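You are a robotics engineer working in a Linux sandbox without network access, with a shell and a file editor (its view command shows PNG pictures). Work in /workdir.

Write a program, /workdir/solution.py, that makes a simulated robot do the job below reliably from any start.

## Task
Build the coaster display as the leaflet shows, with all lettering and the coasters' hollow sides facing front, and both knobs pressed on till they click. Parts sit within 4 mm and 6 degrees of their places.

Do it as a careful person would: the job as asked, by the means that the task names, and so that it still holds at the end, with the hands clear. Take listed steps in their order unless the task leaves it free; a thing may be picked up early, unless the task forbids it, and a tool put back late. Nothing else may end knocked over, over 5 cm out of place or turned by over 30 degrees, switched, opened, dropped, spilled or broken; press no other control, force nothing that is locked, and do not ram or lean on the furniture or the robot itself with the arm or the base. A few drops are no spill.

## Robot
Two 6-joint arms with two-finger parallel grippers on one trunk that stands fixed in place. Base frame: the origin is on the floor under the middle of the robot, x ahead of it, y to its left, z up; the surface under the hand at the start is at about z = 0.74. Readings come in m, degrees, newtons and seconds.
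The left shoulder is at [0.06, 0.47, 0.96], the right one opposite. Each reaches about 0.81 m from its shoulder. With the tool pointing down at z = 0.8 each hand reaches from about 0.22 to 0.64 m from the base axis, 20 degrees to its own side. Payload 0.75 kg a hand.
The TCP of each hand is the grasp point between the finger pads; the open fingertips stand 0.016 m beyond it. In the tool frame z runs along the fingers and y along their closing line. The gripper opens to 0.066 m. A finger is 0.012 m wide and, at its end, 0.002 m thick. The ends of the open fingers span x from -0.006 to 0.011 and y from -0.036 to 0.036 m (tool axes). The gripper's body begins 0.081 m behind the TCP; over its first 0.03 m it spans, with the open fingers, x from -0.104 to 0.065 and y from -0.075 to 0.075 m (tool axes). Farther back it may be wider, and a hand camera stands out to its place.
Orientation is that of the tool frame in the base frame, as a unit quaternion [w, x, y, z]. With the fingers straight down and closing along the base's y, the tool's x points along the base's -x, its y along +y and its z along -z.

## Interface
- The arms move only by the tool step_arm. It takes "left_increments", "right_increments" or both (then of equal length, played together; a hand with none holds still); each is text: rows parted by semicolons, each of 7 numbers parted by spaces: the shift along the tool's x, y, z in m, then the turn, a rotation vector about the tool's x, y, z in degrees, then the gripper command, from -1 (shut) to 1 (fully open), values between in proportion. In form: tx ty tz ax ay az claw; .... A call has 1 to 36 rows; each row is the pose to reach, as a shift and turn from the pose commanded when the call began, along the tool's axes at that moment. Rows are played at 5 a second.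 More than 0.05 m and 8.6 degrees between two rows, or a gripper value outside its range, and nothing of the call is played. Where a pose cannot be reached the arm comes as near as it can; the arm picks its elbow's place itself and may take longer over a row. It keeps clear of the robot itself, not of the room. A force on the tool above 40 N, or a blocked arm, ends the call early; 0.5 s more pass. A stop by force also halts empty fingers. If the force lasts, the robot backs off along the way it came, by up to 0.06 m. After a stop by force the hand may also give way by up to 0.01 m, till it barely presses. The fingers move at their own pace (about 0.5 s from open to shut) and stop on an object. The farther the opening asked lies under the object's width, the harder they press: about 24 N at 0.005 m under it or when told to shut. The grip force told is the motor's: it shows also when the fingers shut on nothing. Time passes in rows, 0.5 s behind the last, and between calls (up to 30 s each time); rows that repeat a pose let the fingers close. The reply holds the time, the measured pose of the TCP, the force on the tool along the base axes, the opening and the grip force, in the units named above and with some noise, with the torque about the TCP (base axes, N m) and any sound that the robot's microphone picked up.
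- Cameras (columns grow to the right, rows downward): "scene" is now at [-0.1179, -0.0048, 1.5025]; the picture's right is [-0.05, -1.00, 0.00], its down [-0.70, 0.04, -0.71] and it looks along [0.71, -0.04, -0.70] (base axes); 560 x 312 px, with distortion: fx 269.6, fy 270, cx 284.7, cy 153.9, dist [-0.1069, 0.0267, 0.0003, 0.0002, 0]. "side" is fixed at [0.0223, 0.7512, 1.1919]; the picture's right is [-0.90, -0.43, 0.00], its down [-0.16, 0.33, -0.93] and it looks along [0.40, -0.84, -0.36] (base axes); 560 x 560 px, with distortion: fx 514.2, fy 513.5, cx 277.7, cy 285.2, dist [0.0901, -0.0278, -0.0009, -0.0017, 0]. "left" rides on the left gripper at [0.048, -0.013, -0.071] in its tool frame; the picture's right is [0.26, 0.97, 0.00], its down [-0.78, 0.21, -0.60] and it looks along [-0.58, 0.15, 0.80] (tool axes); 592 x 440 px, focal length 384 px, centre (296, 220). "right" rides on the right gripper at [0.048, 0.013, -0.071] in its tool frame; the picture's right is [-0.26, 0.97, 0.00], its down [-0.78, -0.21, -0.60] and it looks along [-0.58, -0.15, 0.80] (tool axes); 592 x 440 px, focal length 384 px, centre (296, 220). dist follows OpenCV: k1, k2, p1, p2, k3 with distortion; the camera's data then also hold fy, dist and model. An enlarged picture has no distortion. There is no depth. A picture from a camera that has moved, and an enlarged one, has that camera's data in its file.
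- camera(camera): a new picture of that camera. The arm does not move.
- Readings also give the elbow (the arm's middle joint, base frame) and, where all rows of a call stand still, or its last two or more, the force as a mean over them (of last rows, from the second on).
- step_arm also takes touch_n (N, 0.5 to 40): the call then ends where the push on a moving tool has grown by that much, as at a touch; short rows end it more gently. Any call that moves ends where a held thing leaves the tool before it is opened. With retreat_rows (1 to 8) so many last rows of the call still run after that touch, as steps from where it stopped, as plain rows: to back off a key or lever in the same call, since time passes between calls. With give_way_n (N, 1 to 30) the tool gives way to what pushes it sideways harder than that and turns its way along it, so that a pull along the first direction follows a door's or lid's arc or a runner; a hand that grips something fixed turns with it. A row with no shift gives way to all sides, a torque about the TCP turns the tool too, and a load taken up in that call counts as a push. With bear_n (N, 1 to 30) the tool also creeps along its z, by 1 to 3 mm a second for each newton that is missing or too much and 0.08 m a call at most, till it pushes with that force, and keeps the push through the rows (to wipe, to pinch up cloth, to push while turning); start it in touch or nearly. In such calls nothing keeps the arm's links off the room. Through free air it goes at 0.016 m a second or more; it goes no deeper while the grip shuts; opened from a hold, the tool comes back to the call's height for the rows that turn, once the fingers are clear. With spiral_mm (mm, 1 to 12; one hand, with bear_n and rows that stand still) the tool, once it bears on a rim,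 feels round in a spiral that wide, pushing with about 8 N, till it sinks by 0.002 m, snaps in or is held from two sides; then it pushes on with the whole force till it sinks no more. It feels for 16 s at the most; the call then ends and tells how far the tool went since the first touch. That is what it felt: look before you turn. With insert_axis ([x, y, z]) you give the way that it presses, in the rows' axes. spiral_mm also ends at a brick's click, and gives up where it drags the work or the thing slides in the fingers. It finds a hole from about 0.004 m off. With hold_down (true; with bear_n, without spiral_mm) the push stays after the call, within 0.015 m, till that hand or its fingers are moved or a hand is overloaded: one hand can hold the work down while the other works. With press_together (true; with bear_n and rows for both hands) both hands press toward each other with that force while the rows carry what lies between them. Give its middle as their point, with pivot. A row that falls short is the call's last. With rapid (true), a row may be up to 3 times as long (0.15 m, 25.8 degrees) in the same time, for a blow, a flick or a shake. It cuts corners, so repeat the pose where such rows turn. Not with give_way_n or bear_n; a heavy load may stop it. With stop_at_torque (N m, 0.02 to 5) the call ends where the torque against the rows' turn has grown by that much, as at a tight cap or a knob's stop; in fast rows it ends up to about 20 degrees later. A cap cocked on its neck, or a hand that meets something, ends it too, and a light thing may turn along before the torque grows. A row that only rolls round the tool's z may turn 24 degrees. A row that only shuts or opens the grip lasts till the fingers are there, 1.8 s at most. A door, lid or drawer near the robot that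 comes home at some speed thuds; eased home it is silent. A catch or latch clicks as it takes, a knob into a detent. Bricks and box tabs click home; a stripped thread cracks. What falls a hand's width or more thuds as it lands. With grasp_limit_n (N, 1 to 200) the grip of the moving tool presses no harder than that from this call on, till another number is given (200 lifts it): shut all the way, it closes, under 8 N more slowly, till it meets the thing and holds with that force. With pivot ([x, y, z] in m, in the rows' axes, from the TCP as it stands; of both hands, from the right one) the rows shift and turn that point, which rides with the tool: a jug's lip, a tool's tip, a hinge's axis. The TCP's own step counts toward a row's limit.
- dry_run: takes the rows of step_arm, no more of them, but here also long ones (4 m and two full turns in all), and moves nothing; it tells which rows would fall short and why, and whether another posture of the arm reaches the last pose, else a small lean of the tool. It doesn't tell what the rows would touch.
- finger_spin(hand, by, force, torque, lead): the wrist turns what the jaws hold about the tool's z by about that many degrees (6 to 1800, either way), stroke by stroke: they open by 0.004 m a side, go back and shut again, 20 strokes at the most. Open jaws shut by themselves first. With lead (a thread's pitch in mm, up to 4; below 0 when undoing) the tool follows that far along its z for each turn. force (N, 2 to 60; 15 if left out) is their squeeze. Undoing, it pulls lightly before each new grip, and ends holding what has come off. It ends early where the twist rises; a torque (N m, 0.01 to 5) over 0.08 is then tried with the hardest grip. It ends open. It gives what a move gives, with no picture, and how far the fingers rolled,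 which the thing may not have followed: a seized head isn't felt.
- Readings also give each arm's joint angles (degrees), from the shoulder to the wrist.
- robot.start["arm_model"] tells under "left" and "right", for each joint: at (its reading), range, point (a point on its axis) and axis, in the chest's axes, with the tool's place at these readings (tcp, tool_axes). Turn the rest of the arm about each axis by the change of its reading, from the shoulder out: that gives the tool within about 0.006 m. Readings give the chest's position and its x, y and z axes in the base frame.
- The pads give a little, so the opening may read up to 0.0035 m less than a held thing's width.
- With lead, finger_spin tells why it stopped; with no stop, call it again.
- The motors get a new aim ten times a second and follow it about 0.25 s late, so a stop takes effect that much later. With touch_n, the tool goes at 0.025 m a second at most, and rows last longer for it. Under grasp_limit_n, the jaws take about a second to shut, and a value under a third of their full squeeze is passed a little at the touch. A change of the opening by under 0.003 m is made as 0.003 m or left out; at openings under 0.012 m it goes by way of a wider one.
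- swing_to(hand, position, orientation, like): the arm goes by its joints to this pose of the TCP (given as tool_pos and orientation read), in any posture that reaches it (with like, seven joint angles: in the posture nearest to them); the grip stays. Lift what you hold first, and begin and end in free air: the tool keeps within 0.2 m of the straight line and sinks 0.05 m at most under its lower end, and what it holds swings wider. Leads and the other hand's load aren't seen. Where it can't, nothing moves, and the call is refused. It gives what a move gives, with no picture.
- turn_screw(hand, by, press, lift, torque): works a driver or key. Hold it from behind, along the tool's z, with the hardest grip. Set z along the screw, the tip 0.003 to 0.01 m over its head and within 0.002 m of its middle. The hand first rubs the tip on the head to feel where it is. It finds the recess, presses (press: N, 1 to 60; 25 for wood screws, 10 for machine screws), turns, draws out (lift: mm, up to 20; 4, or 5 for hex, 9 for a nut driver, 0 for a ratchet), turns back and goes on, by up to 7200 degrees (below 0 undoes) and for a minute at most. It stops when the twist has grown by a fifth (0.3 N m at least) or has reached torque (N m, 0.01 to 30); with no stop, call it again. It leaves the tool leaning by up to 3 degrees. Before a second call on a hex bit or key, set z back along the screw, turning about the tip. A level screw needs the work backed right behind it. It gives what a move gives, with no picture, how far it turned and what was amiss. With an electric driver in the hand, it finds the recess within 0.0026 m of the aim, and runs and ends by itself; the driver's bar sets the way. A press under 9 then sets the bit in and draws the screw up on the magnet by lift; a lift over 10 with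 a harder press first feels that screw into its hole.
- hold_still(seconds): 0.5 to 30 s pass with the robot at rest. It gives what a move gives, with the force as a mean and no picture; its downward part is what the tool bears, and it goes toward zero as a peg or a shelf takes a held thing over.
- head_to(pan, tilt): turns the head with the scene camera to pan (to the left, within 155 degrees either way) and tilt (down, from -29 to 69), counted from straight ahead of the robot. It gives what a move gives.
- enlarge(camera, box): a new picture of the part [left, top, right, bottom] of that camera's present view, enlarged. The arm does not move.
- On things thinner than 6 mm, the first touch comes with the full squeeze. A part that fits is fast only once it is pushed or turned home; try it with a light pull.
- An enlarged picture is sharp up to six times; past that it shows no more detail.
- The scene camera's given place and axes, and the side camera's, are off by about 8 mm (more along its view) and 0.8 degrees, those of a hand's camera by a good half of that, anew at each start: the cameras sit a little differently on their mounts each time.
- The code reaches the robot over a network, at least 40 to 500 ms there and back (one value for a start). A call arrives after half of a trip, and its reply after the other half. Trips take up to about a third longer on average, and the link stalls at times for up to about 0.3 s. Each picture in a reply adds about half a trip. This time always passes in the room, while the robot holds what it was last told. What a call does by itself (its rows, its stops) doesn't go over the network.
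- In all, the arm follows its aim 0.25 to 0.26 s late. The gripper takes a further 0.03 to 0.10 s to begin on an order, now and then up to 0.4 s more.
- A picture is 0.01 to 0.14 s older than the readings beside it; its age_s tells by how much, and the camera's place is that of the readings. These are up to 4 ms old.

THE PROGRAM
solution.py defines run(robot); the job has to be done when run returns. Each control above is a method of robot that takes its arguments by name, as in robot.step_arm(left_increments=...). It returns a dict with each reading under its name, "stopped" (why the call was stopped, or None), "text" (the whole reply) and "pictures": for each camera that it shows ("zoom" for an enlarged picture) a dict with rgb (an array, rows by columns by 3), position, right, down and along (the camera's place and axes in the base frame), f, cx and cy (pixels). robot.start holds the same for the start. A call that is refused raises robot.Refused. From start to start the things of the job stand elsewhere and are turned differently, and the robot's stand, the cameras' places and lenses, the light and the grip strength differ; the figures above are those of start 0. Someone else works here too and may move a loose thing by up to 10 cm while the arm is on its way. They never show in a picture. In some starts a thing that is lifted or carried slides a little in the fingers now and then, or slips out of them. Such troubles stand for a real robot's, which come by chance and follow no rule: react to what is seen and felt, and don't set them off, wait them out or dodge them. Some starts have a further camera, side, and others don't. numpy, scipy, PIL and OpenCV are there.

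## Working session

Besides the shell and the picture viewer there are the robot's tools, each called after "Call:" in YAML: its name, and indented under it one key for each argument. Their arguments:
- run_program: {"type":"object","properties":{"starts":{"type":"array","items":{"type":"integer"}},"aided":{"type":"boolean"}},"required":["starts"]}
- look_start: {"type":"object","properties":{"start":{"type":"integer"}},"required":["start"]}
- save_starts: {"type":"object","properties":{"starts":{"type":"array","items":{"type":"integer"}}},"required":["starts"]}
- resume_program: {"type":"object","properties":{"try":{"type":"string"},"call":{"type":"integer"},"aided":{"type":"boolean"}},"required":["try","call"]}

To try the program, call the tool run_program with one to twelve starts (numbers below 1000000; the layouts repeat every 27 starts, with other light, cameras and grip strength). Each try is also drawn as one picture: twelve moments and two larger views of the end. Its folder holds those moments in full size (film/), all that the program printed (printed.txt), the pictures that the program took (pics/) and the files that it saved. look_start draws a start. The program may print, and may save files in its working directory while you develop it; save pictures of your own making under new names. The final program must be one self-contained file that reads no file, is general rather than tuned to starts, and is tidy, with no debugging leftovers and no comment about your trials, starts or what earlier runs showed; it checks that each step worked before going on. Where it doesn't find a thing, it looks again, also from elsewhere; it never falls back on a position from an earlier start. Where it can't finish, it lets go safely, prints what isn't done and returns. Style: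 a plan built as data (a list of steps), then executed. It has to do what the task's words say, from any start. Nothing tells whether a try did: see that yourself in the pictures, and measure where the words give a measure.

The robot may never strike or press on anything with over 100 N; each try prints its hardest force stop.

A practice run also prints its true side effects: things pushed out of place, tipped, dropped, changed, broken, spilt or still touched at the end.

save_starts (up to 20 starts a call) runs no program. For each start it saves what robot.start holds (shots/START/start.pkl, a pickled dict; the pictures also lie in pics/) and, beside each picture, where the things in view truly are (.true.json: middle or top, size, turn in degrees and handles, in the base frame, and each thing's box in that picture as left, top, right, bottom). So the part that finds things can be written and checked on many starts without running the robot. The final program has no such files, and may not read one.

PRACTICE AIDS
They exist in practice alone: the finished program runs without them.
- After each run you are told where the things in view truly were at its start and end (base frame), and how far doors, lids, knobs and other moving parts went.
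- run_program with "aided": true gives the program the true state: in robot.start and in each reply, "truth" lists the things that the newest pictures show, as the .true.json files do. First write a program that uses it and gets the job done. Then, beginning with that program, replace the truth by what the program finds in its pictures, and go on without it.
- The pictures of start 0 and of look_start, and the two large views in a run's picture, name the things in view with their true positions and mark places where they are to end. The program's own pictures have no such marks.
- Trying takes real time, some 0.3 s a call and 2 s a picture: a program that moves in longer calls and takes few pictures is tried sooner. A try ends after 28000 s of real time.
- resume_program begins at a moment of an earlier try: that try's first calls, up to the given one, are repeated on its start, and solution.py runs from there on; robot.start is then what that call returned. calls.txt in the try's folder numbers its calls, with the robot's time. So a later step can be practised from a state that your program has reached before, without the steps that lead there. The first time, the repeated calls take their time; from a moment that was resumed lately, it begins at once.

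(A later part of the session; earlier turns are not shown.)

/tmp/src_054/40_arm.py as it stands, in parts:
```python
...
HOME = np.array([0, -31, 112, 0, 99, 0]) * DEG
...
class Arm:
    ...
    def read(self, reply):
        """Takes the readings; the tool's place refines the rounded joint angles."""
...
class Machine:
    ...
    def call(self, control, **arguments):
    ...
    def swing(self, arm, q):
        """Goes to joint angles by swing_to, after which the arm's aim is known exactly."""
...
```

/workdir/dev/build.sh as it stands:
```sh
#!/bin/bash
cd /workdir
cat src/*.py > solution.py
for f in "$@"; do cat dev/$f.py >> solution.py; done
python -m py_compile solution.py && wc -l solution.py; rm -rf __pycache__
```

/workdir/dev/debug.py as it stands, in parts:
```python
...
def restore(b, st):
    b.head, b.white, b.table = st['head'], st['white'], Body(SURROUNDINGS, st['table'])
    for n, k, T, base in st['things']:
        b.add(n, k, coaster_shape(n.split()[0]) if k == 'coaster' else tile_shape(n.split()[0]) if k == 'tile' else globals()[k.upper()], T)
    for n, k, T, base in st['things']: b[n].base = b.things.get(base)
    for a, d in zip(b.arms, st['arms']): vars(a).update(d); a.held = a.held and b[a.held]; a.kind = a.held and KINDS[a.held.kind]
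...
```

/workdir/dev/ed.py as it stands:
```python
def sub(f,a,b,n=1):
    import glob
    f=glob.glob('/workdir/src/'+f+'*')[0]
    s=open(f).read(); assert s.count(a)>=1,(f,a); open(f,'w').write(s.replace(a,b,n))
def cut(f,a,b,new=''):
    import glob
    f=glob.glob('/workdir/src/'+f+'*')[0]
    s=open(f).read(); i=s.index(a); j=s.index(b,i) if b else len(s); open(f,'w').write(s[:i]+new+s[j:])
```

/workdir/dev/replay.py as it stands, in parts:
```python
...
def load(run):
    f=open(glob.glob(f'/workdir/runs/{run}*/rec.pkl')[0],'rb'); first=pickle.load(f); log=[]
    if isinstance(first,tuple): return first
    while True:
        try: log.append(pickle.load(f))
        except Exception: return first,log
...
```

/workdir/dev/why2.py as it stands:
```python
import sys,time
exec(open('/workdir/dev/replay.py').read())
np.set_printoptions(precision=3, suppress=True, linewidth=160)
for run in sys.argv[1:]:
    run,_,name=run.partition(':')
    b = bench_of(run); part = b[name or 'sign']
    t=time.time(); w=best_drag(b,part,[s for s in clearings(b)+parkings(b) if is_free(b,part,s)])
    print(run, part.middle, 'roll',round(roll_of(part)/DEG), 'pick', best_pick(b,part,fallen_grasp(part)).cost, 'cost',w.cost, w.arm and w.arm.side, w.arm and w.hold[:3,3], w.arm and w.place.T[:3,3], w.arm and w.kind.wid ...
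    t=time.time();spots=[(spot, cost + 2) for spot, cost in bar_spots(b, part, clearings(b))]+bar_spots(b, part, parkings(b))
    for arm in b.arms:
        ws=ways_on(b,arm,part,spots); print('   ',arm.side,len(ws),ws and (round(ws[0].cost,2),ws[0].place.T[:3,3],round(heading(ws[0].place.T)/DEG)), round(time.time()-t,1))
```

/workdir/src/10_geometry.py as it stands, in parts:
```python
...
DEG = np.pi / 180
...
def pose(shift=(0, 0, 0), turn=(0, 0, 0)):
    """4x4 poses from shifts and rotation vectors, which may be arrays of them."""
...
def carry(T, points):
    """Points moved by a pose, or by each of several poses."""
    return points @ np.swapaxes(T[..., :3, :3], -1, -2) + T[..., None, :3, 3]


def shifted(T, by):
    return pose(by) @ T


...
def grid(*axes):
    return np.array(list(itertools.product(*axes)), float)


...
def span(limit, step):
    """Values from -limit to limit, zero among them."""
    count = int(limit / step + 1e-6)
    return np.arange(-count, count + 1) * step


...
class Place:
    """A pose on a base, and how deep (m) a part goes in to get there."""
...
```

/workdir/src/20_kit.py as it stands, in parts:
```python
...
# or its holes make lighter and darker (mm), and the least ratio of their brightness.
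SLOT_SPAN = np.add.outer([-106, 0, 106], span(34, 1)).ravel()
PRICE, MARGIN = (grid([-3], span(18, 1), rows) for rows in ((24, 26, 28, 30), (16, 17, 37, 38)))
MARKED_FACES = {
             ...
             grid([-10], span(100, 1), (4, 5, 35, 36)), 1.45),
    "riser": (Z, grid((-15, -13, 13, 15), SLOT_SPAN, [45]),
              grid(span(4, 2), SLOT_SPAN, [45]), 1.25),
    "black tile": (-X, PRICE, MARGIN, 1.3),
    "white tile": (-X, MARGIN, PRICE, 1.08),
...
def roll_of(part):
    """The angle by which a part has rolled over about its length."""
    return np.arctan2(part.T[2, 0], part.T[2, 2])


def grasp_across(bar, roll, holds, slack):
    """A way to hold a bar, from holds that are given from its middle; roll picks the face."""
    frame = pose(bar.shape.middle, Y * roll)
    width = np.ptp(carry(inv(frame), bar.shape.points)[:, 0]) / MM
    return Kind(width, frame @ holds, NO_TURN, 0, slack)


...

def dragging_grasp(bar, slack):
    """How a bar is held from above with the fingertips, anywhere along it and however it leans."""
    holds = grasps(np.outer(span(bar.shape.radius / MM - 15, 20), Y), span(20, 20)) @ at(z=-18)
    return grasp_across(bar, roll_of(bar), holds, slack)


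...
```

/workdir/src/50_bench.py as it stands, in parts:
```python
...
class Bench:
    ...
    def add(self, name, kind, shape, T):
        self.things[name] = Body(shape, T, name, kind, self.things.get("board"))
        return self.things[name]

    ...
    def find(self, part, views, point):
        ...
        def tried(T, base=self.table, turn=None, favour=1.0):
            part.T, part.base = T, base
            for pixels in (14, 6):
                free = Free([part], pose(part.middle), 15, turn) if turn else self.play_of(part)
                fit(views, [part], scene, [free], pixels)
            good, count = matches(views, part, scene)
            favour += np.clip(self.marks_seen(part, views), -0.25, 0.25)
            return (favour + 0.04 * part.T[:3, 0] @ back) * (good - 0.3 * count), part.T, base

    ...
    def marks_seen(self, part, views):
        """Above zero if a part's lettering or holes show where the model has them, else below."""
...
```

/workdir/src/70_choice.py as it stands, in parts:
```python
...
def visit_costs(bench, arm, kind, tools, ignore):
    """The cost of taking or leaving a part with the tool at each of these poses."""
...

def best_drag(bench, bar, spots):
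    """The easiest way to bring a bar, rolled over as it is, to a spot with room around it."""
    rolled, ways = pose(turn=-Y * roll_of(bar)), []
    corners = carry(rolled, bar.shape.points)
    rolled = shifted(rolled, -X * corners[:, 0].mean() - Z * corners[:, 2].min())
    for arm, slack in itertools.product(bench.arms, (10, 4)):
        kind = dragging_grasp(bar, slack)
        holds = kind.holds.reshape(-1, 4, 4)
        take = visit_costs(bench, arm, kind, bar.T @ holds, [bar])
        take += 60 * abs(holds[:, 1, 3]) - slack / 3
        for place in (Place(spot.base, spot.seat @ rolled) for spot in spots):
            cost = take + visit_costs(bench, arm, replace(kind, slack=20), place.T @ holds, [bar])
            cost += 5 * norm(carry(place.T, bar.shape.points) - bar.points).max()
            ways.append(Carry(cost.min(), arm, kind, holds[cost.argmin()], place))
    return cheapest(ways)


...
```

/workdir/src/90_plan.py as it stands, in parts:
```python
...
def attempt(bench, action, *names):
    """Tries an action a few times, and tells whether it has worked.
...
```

```bash
cd /workdir && python - <<'EOF'
exec(open('dev/ed.py').read())
sub('20', '''SLOT_SPAN = np.add.outer([-106, 0, 106], span(34, 1)).ravel()
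''', '''SLOTS, BRIDGES = (grid(span(4, 2), np.add.outer(middles, span(half, 1)).ravel(), [45])
                  for middles, half in (([-106, 0, 106], 34), ([-154, -53, 53, 154], 4)))
''')
cut('20', '    "riser": (Z, grid((-15', '    "black tile": (-X', '    "riser": (Z, BRIDGES, SLOTS, 1.35),\n')
sub('50', 'np.clip(self.marks_seen(part, views), -0.25, 0.25)', 'np.clip(self.marks_seen(part, views), -0.45, 0.25)')
sub('20', '''def dragging_grasp(bar, slack):
    """How a bar is held from above with the fingertips, anywhere along it and however it leans."""''', '''def dragging_grasp(bar, roll, slack):
    """How a bar is held with the fingertips, anywhere along it; roll need not pick a face."""''')
sub('20', 'grasp_across(bar, roll_of(bar), holds, slack)', 'grasp_across(bar, roll, holds, slack)')
cut('70', 'def best_drag(bench, bar, spots):', '        for place in (Place(spot.base', '''def best_drag(bench, bar, spots):
    """The easiest way to bring a bar, rolled over as it is, to a spot with room around it."""
    ways, approaches = [], enumerate([(0, 10), (0, 4), (20, 4), (-20, 4)])      # lean and slack
    for arm, (rank, (lean, slack)) in itertools.product(bench.arms, approaches):
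        roll = roll_of(bar) + lean * DEG
        kind, rolled = dragging_grasp(bar, roll, slack), pose(turn=-Y * roll)
        holds, corners = kind.holds.reshape(-1, 4, 4), carry(rolled, bar.shape.points)
        rolled = shifted(rolled, -X * corners[:, 0].mean() - Z * corners[:, 2].min())
        take = visit_costs(bench, arm, kind, bar.T @ holds, [bar])
        take += 60 * abs(holds[:, 1, 3]) + 2 * rank
''')
EOF
python dev/why2.py 054_start403 054_start407 052_start91 055_start407 056_start410:riser 2>&1 | grep -v "^   "
sed -i 's/^NEW=.*/NEW=(BRIDGES,SLOTS)/; s/^OLD=.*/SLOT_SPAN=np.add.outer([-106,0,106],span(34,1)).ravel(); OLD=(grid((-15,-13,13,15),SLOT_SPAN,[45]),SLOTS)/' dev/ratio.py; python dev/ratio.py | cut -c1-150; cat dev/t4.py
```

```text
054_start403 [0.379 0.201 0.768] roll 53 pick inf cost 1.0801045009710146 left [0.014 0.    0.031] [0.369 0.001 0.757] 43.02104604931367 3.4
054_start407 [0.398 0.26  0.772] roll 49 pick inf cost 2.7984230244160404 left [0.014 0.02  0.032] [ 0.344 -0.     0.756] 42.22593907708361 3.4
052_start91 [0.498 0.091 0.76 ] roll -90 pick inf cost 6.792100023140816 left [-0.018  0.1    0.02 ] [ 0.404 -0.036  0.759] 40.11754805015676 2.7
055_start407 [ 0.414 -0.16   0.817] roll -35 pick 0.7581797322758823 cost 1.2847259749945141 right [-0.01   0.     0.035] [ 0.337 -0.     0.754] 38.46234522426008 3.5
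056_start410 [ 0.405 -0.563  0.763] roll 0 pick inf cost 12.639051723346821 right [-0.006  0.026  0.038] [0.511 0.005 0.756] 52.36297502485073 1.0
('side', np.False_) 71 old [0.94 0.96 1.04 1.16 1.52] new [0.79 0.96 1.01 1.11 1.23] [0 0]
('side', np.True_) 7 old [0.97 0.97 1.03 1.13 1.13] new [0.9  0.92 0.99 1.21 1.24] [0 0]
('slots', np.False_) 62 old [1.22 2.06 2.42 3.12 3.55] new [1.1  1.93 2.33 3.19 3.44] [0 0]
('slots', np.True_) 60 old [1.97 2.29 2.83 3.36 3.81] new [1.81 1.89 2.78 3.55 3.93] [0 0]
('under', np.False_) 7 old [1.12 1.12 1.12 1.16 1.17] new [0.81 0.82 0.87 0.94 0.97] [0 0]
('under', np.True_) 7 old [1.01 1.01 1.01 1.06 1.07] new [0.32 0.32 0.35 0.38 0.39] [0 4]
# own test drops: lets a part fall once, to exercise the recovery
def inject(robot):
    rng = np.random.default_rng(int(abs(robot.start['left_tool_pos'][1]) * 1e4) + 1); old_put, old_find = put, Bench.find
    todo = {n: 1 for n in DROPS(rng)}
    def my_put(bench, arm, place):
        part = arm.held
        if part.name not in todo or (part.kind in ('post', 'knob') and place.base.kind not in ('plinth', 'post')): return old_put(bench, arm, place)
        mode = todo.pop(part.name)
        goal = arm.solve(Lowering(bench, arm, place, 0 * X).above(place.sink + HOVER + 12 * MM))
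        way = paced([[arm.q, *Space(bench, arm).route(goal)]], 0.024)[0]
        k = int(min(len(way) - 1, rng.integers(0, 8))); rows = way[:k + 3] - sag(way[:k + 3])
        rows = np.vstack([np.linspace(arm.aim, rows[0], 3)[1:], rows, rows[-1]])
        text = arm.rows(rows).split('; ')
        text = [t if i < k + 2 else t.rsplit(' ', 1)[0] + ' %.3f' % (2 * (arm.kind.width + 12) / 66 - 1) for i, t in enumerate(text)]
        bench.machine.call('step_arm', **{arm.side + '_increments': '; '.join(text)})
        bench.machine.grip([arm], 0)
        raise Failed('TEST drop of %s %d/%d' % (part.name, k, len(way)))
    def my_find(self, part, views, point):
        N[0] += 1; key = key_of(part); truth = self.machine.robot.truth or []
        a = self.arms[int(point[1] < 0)]
        pickle.dump(dict(state=state_of(self), name=part.name, views=[dict(rgb=v.rgb, f=v.focal, cx=v.centre[0] + .5, cy=v.centre[1] + .5, T=v.T, white=v.white) for v in views], point=point,
            places=[p and (p.base.name, p.seat, p.sink) for p in (part.origin, part.target)], truth=truth, qs=[inverse(inv(a.T) @ v.T @ inv(a.mount)) - a.zero for v in views]), open('find%02d.pkl' % N[0], 'wb'))
        r = old_find(self, part, views, point)
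        print('   truth', N[0], truth_error(self, truth, [part.name]), [(t['centre'], t['yaw'], t['tilt']) for t in truth if key in t['name']])
        sheet('find%02d.jpg' % N[0], [overlay(v, [part], self.scene(), 1) for v in views], 3)
        return r
    N = [0]; globals()['put'] = my_put; Bench.find = my_find
DROPS = lambda rng: ['post %d' % rng.integers(1, 3), 'black tile', 'white tile', ('sign', 'sign', 'riser')[rng.integers(3)]]
TRIES = 3
def execute(bench):
    left = []
    for number, (action, *names) in enumerate(PLAN):
        if action is mount and bench[names[0]].kind != "knob": names = farthest_first(bench, names)
        for done in range(max(1, len(names))):
            if not attempt(bench, action, *names[done:done + 1]):
                left.append((action, *names[done:done + 1])); print('Trouble: GAVE UP', names[done:done + 1])
                if len(left) > 2 or action is not mount or 'post' in names[0]: return left
    return left
_run = run
def run(robot):
    inject(robot)
    _run(robot)
```

```bash
cd /workdir && cat > dev/mk10.py <<'EOF'
import pickle,base64,sys,zlib
S={}
for spec in sys.argv[1:]:
    run,action,name=spec.split(':')
    st=pickle.load(open(f'/workdir/runs/{run}/state.pkl','rb'))
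    last=open(f'/workdir/runs/{run}/calls.txt').read().strip().split('\n')[-1].split()
    S[float(last[1])]=(st,action,name); print(run,last)
blob=base64.b85encode(zlib.compress(pickle.dumps(S))).decode()
open('/workdir/dev/t10.py','w').write('''
import base64, zlib
SAVED = pickle.loads(zlib.decompress(base64.b85decode(%r)))
def execute(b):
    st, action, name = SAVED[min(SAVED, key=lambda t: abs(t - b.machine.robot.start['t']))]
    restore(b, st); b.table.name = ''
    b.lens = b.machine.call('camera', camera='scene')['pictures']['scene']
    for arm in b.arms: b.machine.swing(arm, HOME)
    b[name].base = None
    return [] if attempt(b, globals()[action], name) else [(globals()[action], name)]
''' % blob)
EOF
python dev/mk10.py 056_start410:mount:riser 052_start91:set_aside:sign 054_start403:set_aside:sign 054_start407:set_aside:sign && dev/build.sh debug t3 t10
```

```text
056_start410 ['704', '1193.7', 's', 'enlarge']
052_start91 ['193', '392.2', 's', 'enlarge']
054_start403 ['291', '475.5', 's', 'enlarge']
054_start407 ['256', '432.6', 's', 'enlarge']
2581 solution.py
```

Call:
resume_program:
  try: "056_start410"
  call: 704
  aided: true

```text
start 410: the program ran to its end; ended at 1376 s after 103 calls; force stops 0; side effects: none; picture: runs/057_start410/film.png
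truly, at the start (base frame, m): terrazzo display plinth middle [0.492, -0.001, 0.777], turned -90.0 degrees; slotted oak riser middle [0.367, -0.001, 0.771], turned -90.0 degrees; purple display coaster middle [0.381, -0.321, 0.8], turned -90.0 degrees; blue display coaster middle [0.543, -0.305, 0.8], turned -90.0 degrees; green display coaster middle [0.273, -0.322, 0.8], turned -90.0 degrees; yellow display coaster middle [0.435, -0.305, 0.8], turned -90.0 degrees; orange display coaster middle [0.327, -0.306, 0.8], turned -90.0 degrees; red display coaster middle [0.489, -0.321, 0.8], turned -90.0 degrees; sign post middle [0.521, 0.339, 0.852], turned -90.0 degrees; sign post middle [0.521, 0.269, 0.852], turned -90.0 degrees; header sign middle [0.277, 0.026, 0.769], turned 103.0 degrees; black price tile middle [0.341, 0.304, 0.774], turned -90.0 degrees; white price tile middle [0.281, 0.303, 0.774], turned -90.0 degrees; post knob middle [0.438, 0.358, 0.762], turned -23.0 degrees; post knob middle [0.431, 0.269, 0.762], turned -90.0 degrees; coaster display work board middle [0.407, -0.001, 0.753], turned -90.0 degrees
truly, at the end (base frame, m): terrazzo display plinth middle [0.369, -0.002, 0.777], turned -91.0 degrees; slotted oak riser middle [0.407, -0.002, 0.813], turned -91.0 degrees; purple display coaster middle [0.381, -0.321, 0.8], turned -90.0 degrees; blue display coaster middle [0.547, -0.305, 0.8], turned -89.0 degrees; green display coaster middle [0.273, -0.322, 0.8], turned -90.0 degrees; yellow display coaster middle [0.435, -0.305, 0.8], turned -90.0 degrees; orange display coaster middle [0.327, -0.306, 0.8], turned -90.0 degrees; red display coaster middle [0.49, -0.327, 0.8], turned -90.0 degrees; sign post middle [0.52, 0.339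, 0.852], turned -90.0 degrees; sign post middle [0.521, 0.269, 0.852], turned -90.0 degrees; header sign middle [0.417, -0.447, 0.76], turned 0.0 degrees; black price tile middle [0.341, 0.304, 0.774], turned -90.0 degrees; white price tile middle [0.281, 0.303, 0.774], turned -90.0 degrees; post knob middle [0.437, 0.358, 0.762], turned -23.0 degrees; post knob middle [0.431, 0.269, 0.762], turned -90.0 degrees; coaster display work board middle [0.407, -0.001, 0.753], turned -90.0 degrees
BUILT
```

Call:
resume_program:
  try: "052_start91"
  call: 193
  aided: true

```text
start 91: the program ran to its end; ended at 690 s after 130 calls; force stops 0; side effects: none; picture: runs/058_start91/film.png
truly, at the start (base frame, m): terrazzo display plinth middle [0.577, -0.033, 0.777], turned -90.0 degrees; slotted oak riser middle [0.452, -0.033, 0.771], turned -90.0 degrees; purple display coaster middle [0.464, -0.353, 0.8], turned -90.0 degrees; blue display coaster middle [0.626, -0.338, 0.8], turned -90.0 degrees; green display coaster middle [0.356, -0.353, 0.8], turned -90.0 degrees; yellow display coaster middle [0.518, -0.337, 0.8], turned -90.0 degrees; orange display coaster middle [0.41, -0.337, 0.8], turned -90.0 degrees; red display coaster middle [0.572, -0.353, 0.8], turned -90.0 degrees; sign post middle [0.608, 0.306, 0.852], turned -90.0 degrees; sign post middle [0.608, 0.236, 0.852], turned -90.0 degrees; header sign middle [0.369, -0.009, 0.769], turned -81.0 degrees; black price tile middle [0.428, 0.272, 0.774], turned -90.0 degrees; white price tile middle [0.368, 0.272, 0.774], turned -90.0 degrees; post knob middle [0.531, 0.351, 0.762], turned 21.0 degrees; post knob middle [0.515, 0.249, 0.762], turned 14.0 degrees; coaster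 display work board middle [0.492, -0.033, 0.753], turned -90.0 degrees
truly, at the end (base frame, m): terrazzo display plinth middle [0.577, -0.033, 0.777], turned -90.0 degrees; slotted oak riser middle [0.501, -0.479, 0.763], turned 0.0 degrees; purple display coaster middle [0.464, -0.353, 0.8], turned -90.0 degrees; blue display coaster middle [0.626, -0.338, 0.8], turned -90.0 degrees; green display coaster middle [0.356, -0.353, 0.8], turned -90.0 degrees; yellow display coaster middle [0.518, -0.337, 0.8], turned -90.0 degrees; orange display coaster middle [0.41, -0.337, 0.8], turned -90.0 degrees; red display coaster middle [0.572, -0.353, 0.8], turned -90.0 degrees; sign post middle [0.608, 0.306, 0.852], turned -90.0 degrees; sign post middle [0.608, 0.236, 0.852], turned -90.0 degrees; header sign middle [0.505, 0.472, 0.76], turned 180.0 degrees; black price tile middle [0.428, 0.272, 0.774], turned -90.0 degrees; white price tile middle [0.368, 0.272, 0.774], turned -90.0 degrees; post knob middle [0.531, 0.351, 0.762], turned 21.0 degrees; post knob middle [0.521, 0.249, 0.762], turned 17.0 degrees
BUILT
```

Call:
resume_program:
  try: "054_start403"
  call: 291
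  aided: true

```text
start 403: the program ran to its end; ended at 647 s after 95 calls; force stops 0; side effects: none; picture: runs/059_start403/film.png
truly, at the start (base frame, m): terrazzo display plinth middle [0.497, 0.002, 0.777], turned -90.0 degrees; slotted oak riser middle [0.39, 0.045, 0.771], turned 87.0 degrees; purple display coaster middle [0.386, -0.319, 0.8], turned -90.0 degrees; blue display coaster middle [0.548, -0.302, 0.8], turned -90.0 degrees; green display coaster middle [0.278, -0.319, 0.8], turned -90.0 degrees; yellow display coaster middle [0.44, -0.303, 0.8], turned -90.0 degrees; orange display coaster middle [0.332, -0.303, 0.8], turned -90.0 degrees; red display coaster middle [0.494, -0.319, 0.8], turned -90.0 degrees; sign post middle [0.526, 0.342, 0.852], turned -90.0 degrees; sign post middle [0.526, 0.272, 0.852], turned -90.0 degrees; header sign middle [0.314, 0.011, 0.769], turned -89.0 degrees; black price tile middle [0.346, 0.306, 0.774], turned -90.0 degrees; white price tile middle [0.286, 0.306, 0.774], turned -90.0 degrees; post knob middle [0.437, 0.391, 0.762], turned 31.0 degrees; post knob middle [0.436, 0.271, 0.762], turned -90.0 degrees; coaster display work board middle [0.412, 0.001, 0.753], turned -90.0 degrees
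truly, at the end (base frame, m): terrazzo display plinth middle [0.497, 0.002, 0.777], turned -90.0 degrees; slotted oak riser middle [0.426, -0.443, 0.763], turned -180.0 degrees; purple display coaster middle [0.386, -0.319, 0.8], turned -90.0 degrees; blue display coaster middle [0.548, -0.302, 0.8], turned -90.0 degrees; green display coaster middle [0.278, -0.32, 0.8], turned -90.0 degrees; yellow display coaster middle [0.44, -0.303, 0.8], turned -90.0 degrees; orange display coaster middle [0.332, -0.303, 0.8], turned -90.0 degrees; red display coaster middle [0.494, -0.319, 0.8], turned -90.0 degrees; sign post middle [0.526, 0.342, 0.852], turned -90.0 degrees; sign post middle [0.526, 0.272, 0.852], turned -90.0 degrees; header sign middle [0.42, 0.446, 0.76], turned -180.0 degrees; black price tile middle [0.346, 0.305, 0.774], turned -90.0 degrees; white price tile middle [0.286, 0.306, 0.774], turned -90.0 degrees; post knob middle [0.437, 0.391, 0.762], turned 31.0 degrees; post knob middle [0.436, 0.271, 0.762], turned -90.0 degrees
BUILT
```

Call:
resume_program:
  try: "054_start407"
  call: 256
  aided: true

```text
start 407: the program ran to its end; ended at 706 s after 143 calls; force stops 0; side effects: none; picture: runs/060_start407/film.png
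truly, at the start (base frame, m): terrazzo display plinth middle [0.501, 0.001, 0.777], turned -89.0 degrees; slotted oak riser middle [0.376, -0.001, 0.771], turned -89.0 degrees; purple display coaster middle [0.394, -0.321, 0.8], turned -89.0 degrees; blue display coaster middle [0.556, -0.302, 0.8], turned -89.0 degrees; green display coaster middle [0.286, -0.323, 0.8], turned -89.0 degrees; yellow display coaster middle [0.448, -0.304, 0.8], turned -89.0 degrees; orange display coaster middle [0.34, -0.306, 0.8], turned -89.0 degrees; red display coaster middle [0.502, -0.319, 0.8], turned -89.0 degrees; sign post middle [0.525, 0.342, 0.852], turned -89.0 degrees; sign post middle [0.526, 0.272, 0.852], turned -89.0 degrees; header sign middle [0.296, -0.002, 0.769], turned -89.0 degrees; black price tile middle [0.346, 0.303, 0.774], turned -89.0 degrees; white price tile middle [0.286, 0.302, 0.774], turned -89.0 degrees; post knob middle [0.435, 0.34, 0.762], turned -89.0 degrees; post knob middle [0.418, 0.241, 0.762], turned -166.0 degrees; coaster display work board middle [0.416, 0.0, 0.753], turned -89.0 degrees
truly, at the end (base frame, m): terrazzo display plinth middle [0.501, 0.001, 0.777], turned -89.0 degrees; slotted oak riser middle [0.435, -0.446, 0.763], turned 1.0 degrees; purple display coaster middle [0.394, -0.321, 0.8], turned -89.0 degrees; blue display coaster middle [0.556, -0.302, 0.8], turned -89.0 degrees; green display coaster middle [0.286, -0.323, 0.8], turned -89.0 degrees; yellow display coaster middle [0.448, -0.304, 0.8], turned -89.0 degrees; orange display coaster middle [0.34, -0.306, 0.8], turned -89.0 degrees; red display coaster middle [0.502, -0.319, 0.8], turned -89.0 degrees; sign post middle [0.525, 0.342, 0.852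], turned -89.0 degrees; sign post middle [0.526, 0.272, 0.852], turned -89.0 degrees; header sign middle [0.418, 0.444, 0.76], turned -179.0 degrees; black price tile middle [0.346, 0.303, 0.774], turned -89.0 degrees; white price tile middle [0.286, 0.302, 0.774], turned -89.0 degrees; post knob middle [0.416, 0.347, 0.762], turned -76.0 degrees; post knob middle [0.44, 0.228, 0.762], turned -164.0 degrees
Trouble: a move ended early: stopped in row 7 (left hand): the held thing left the tool; t | BUILT
```

```bash
cd /workdir && awk 'length>100' src/*.py; python dev/unused.py; python -m pyflakes solution.py 2>/dev/null | head -5; dev/build.sh && cp solution.py /tmp/solution_061.py && rm -rf /tmp/src_061 && cp -r src /tmp/src_061; grep -c "open(\|pickle\|truth" solution.py
```

```text
unused ['_', '__getattr__', '__getitem__', '__init__', '__len__', 'os', 'run', 'sheet', 'truth_error']
unref local block inward
unref local lathe options
unref local genexpr .0
unref local grasps tilts
unref local genexpr .0
unref local genexpr .0
unref local genexpr .0
unref local genexpr .0
unref local genexpr .0
unref local fit world
unref local calibrate floor
unref local genexpr .0
unref local along places
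unref local play rest
unref local play first
unref local genexpr .0
unref local push T
unref local genexpr .0
unref local overview board
unref local genexpr .0
unref local genexpr .0
unref local genexpr .0
unref local genexpr .0
unref local name_racked_parts kind
unref local name_racked_parts shape_of
unref local marks_seen paint
unref local genexpr .0
unref local genexpr .0
unref local genexpr .0
unref local escapes tool
unref local visit_costs around
unref local onward_costs bench
unref local onward_costs part
unref local onward_costs place
unref local onward_costs ignore
unref local best_stopover bench
unref local best_stopover part
unref local genexpr .0
unref local best_pick part
unref local genexpr .0
unref local genexpr .0
unref local genexpr .0
unref local genexpr .0
unref local haul T
unref local slide_plinth choice
unref local genexpr .0
unref local parkings bench
unref local clearings bench
unref local sheet H
unref local sheet W
unref local genexpr .0
unref local genexpr .0
unref local truth_error B
unref local truth_error key
unref local genexpr .0
unref local look A
unref local lambda b
unref local lambda b
unref local lambda b
unref local lambda b
unref local lambda b
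unref local lambda b
unref local genexpr .0
2443 solution.py
0
```

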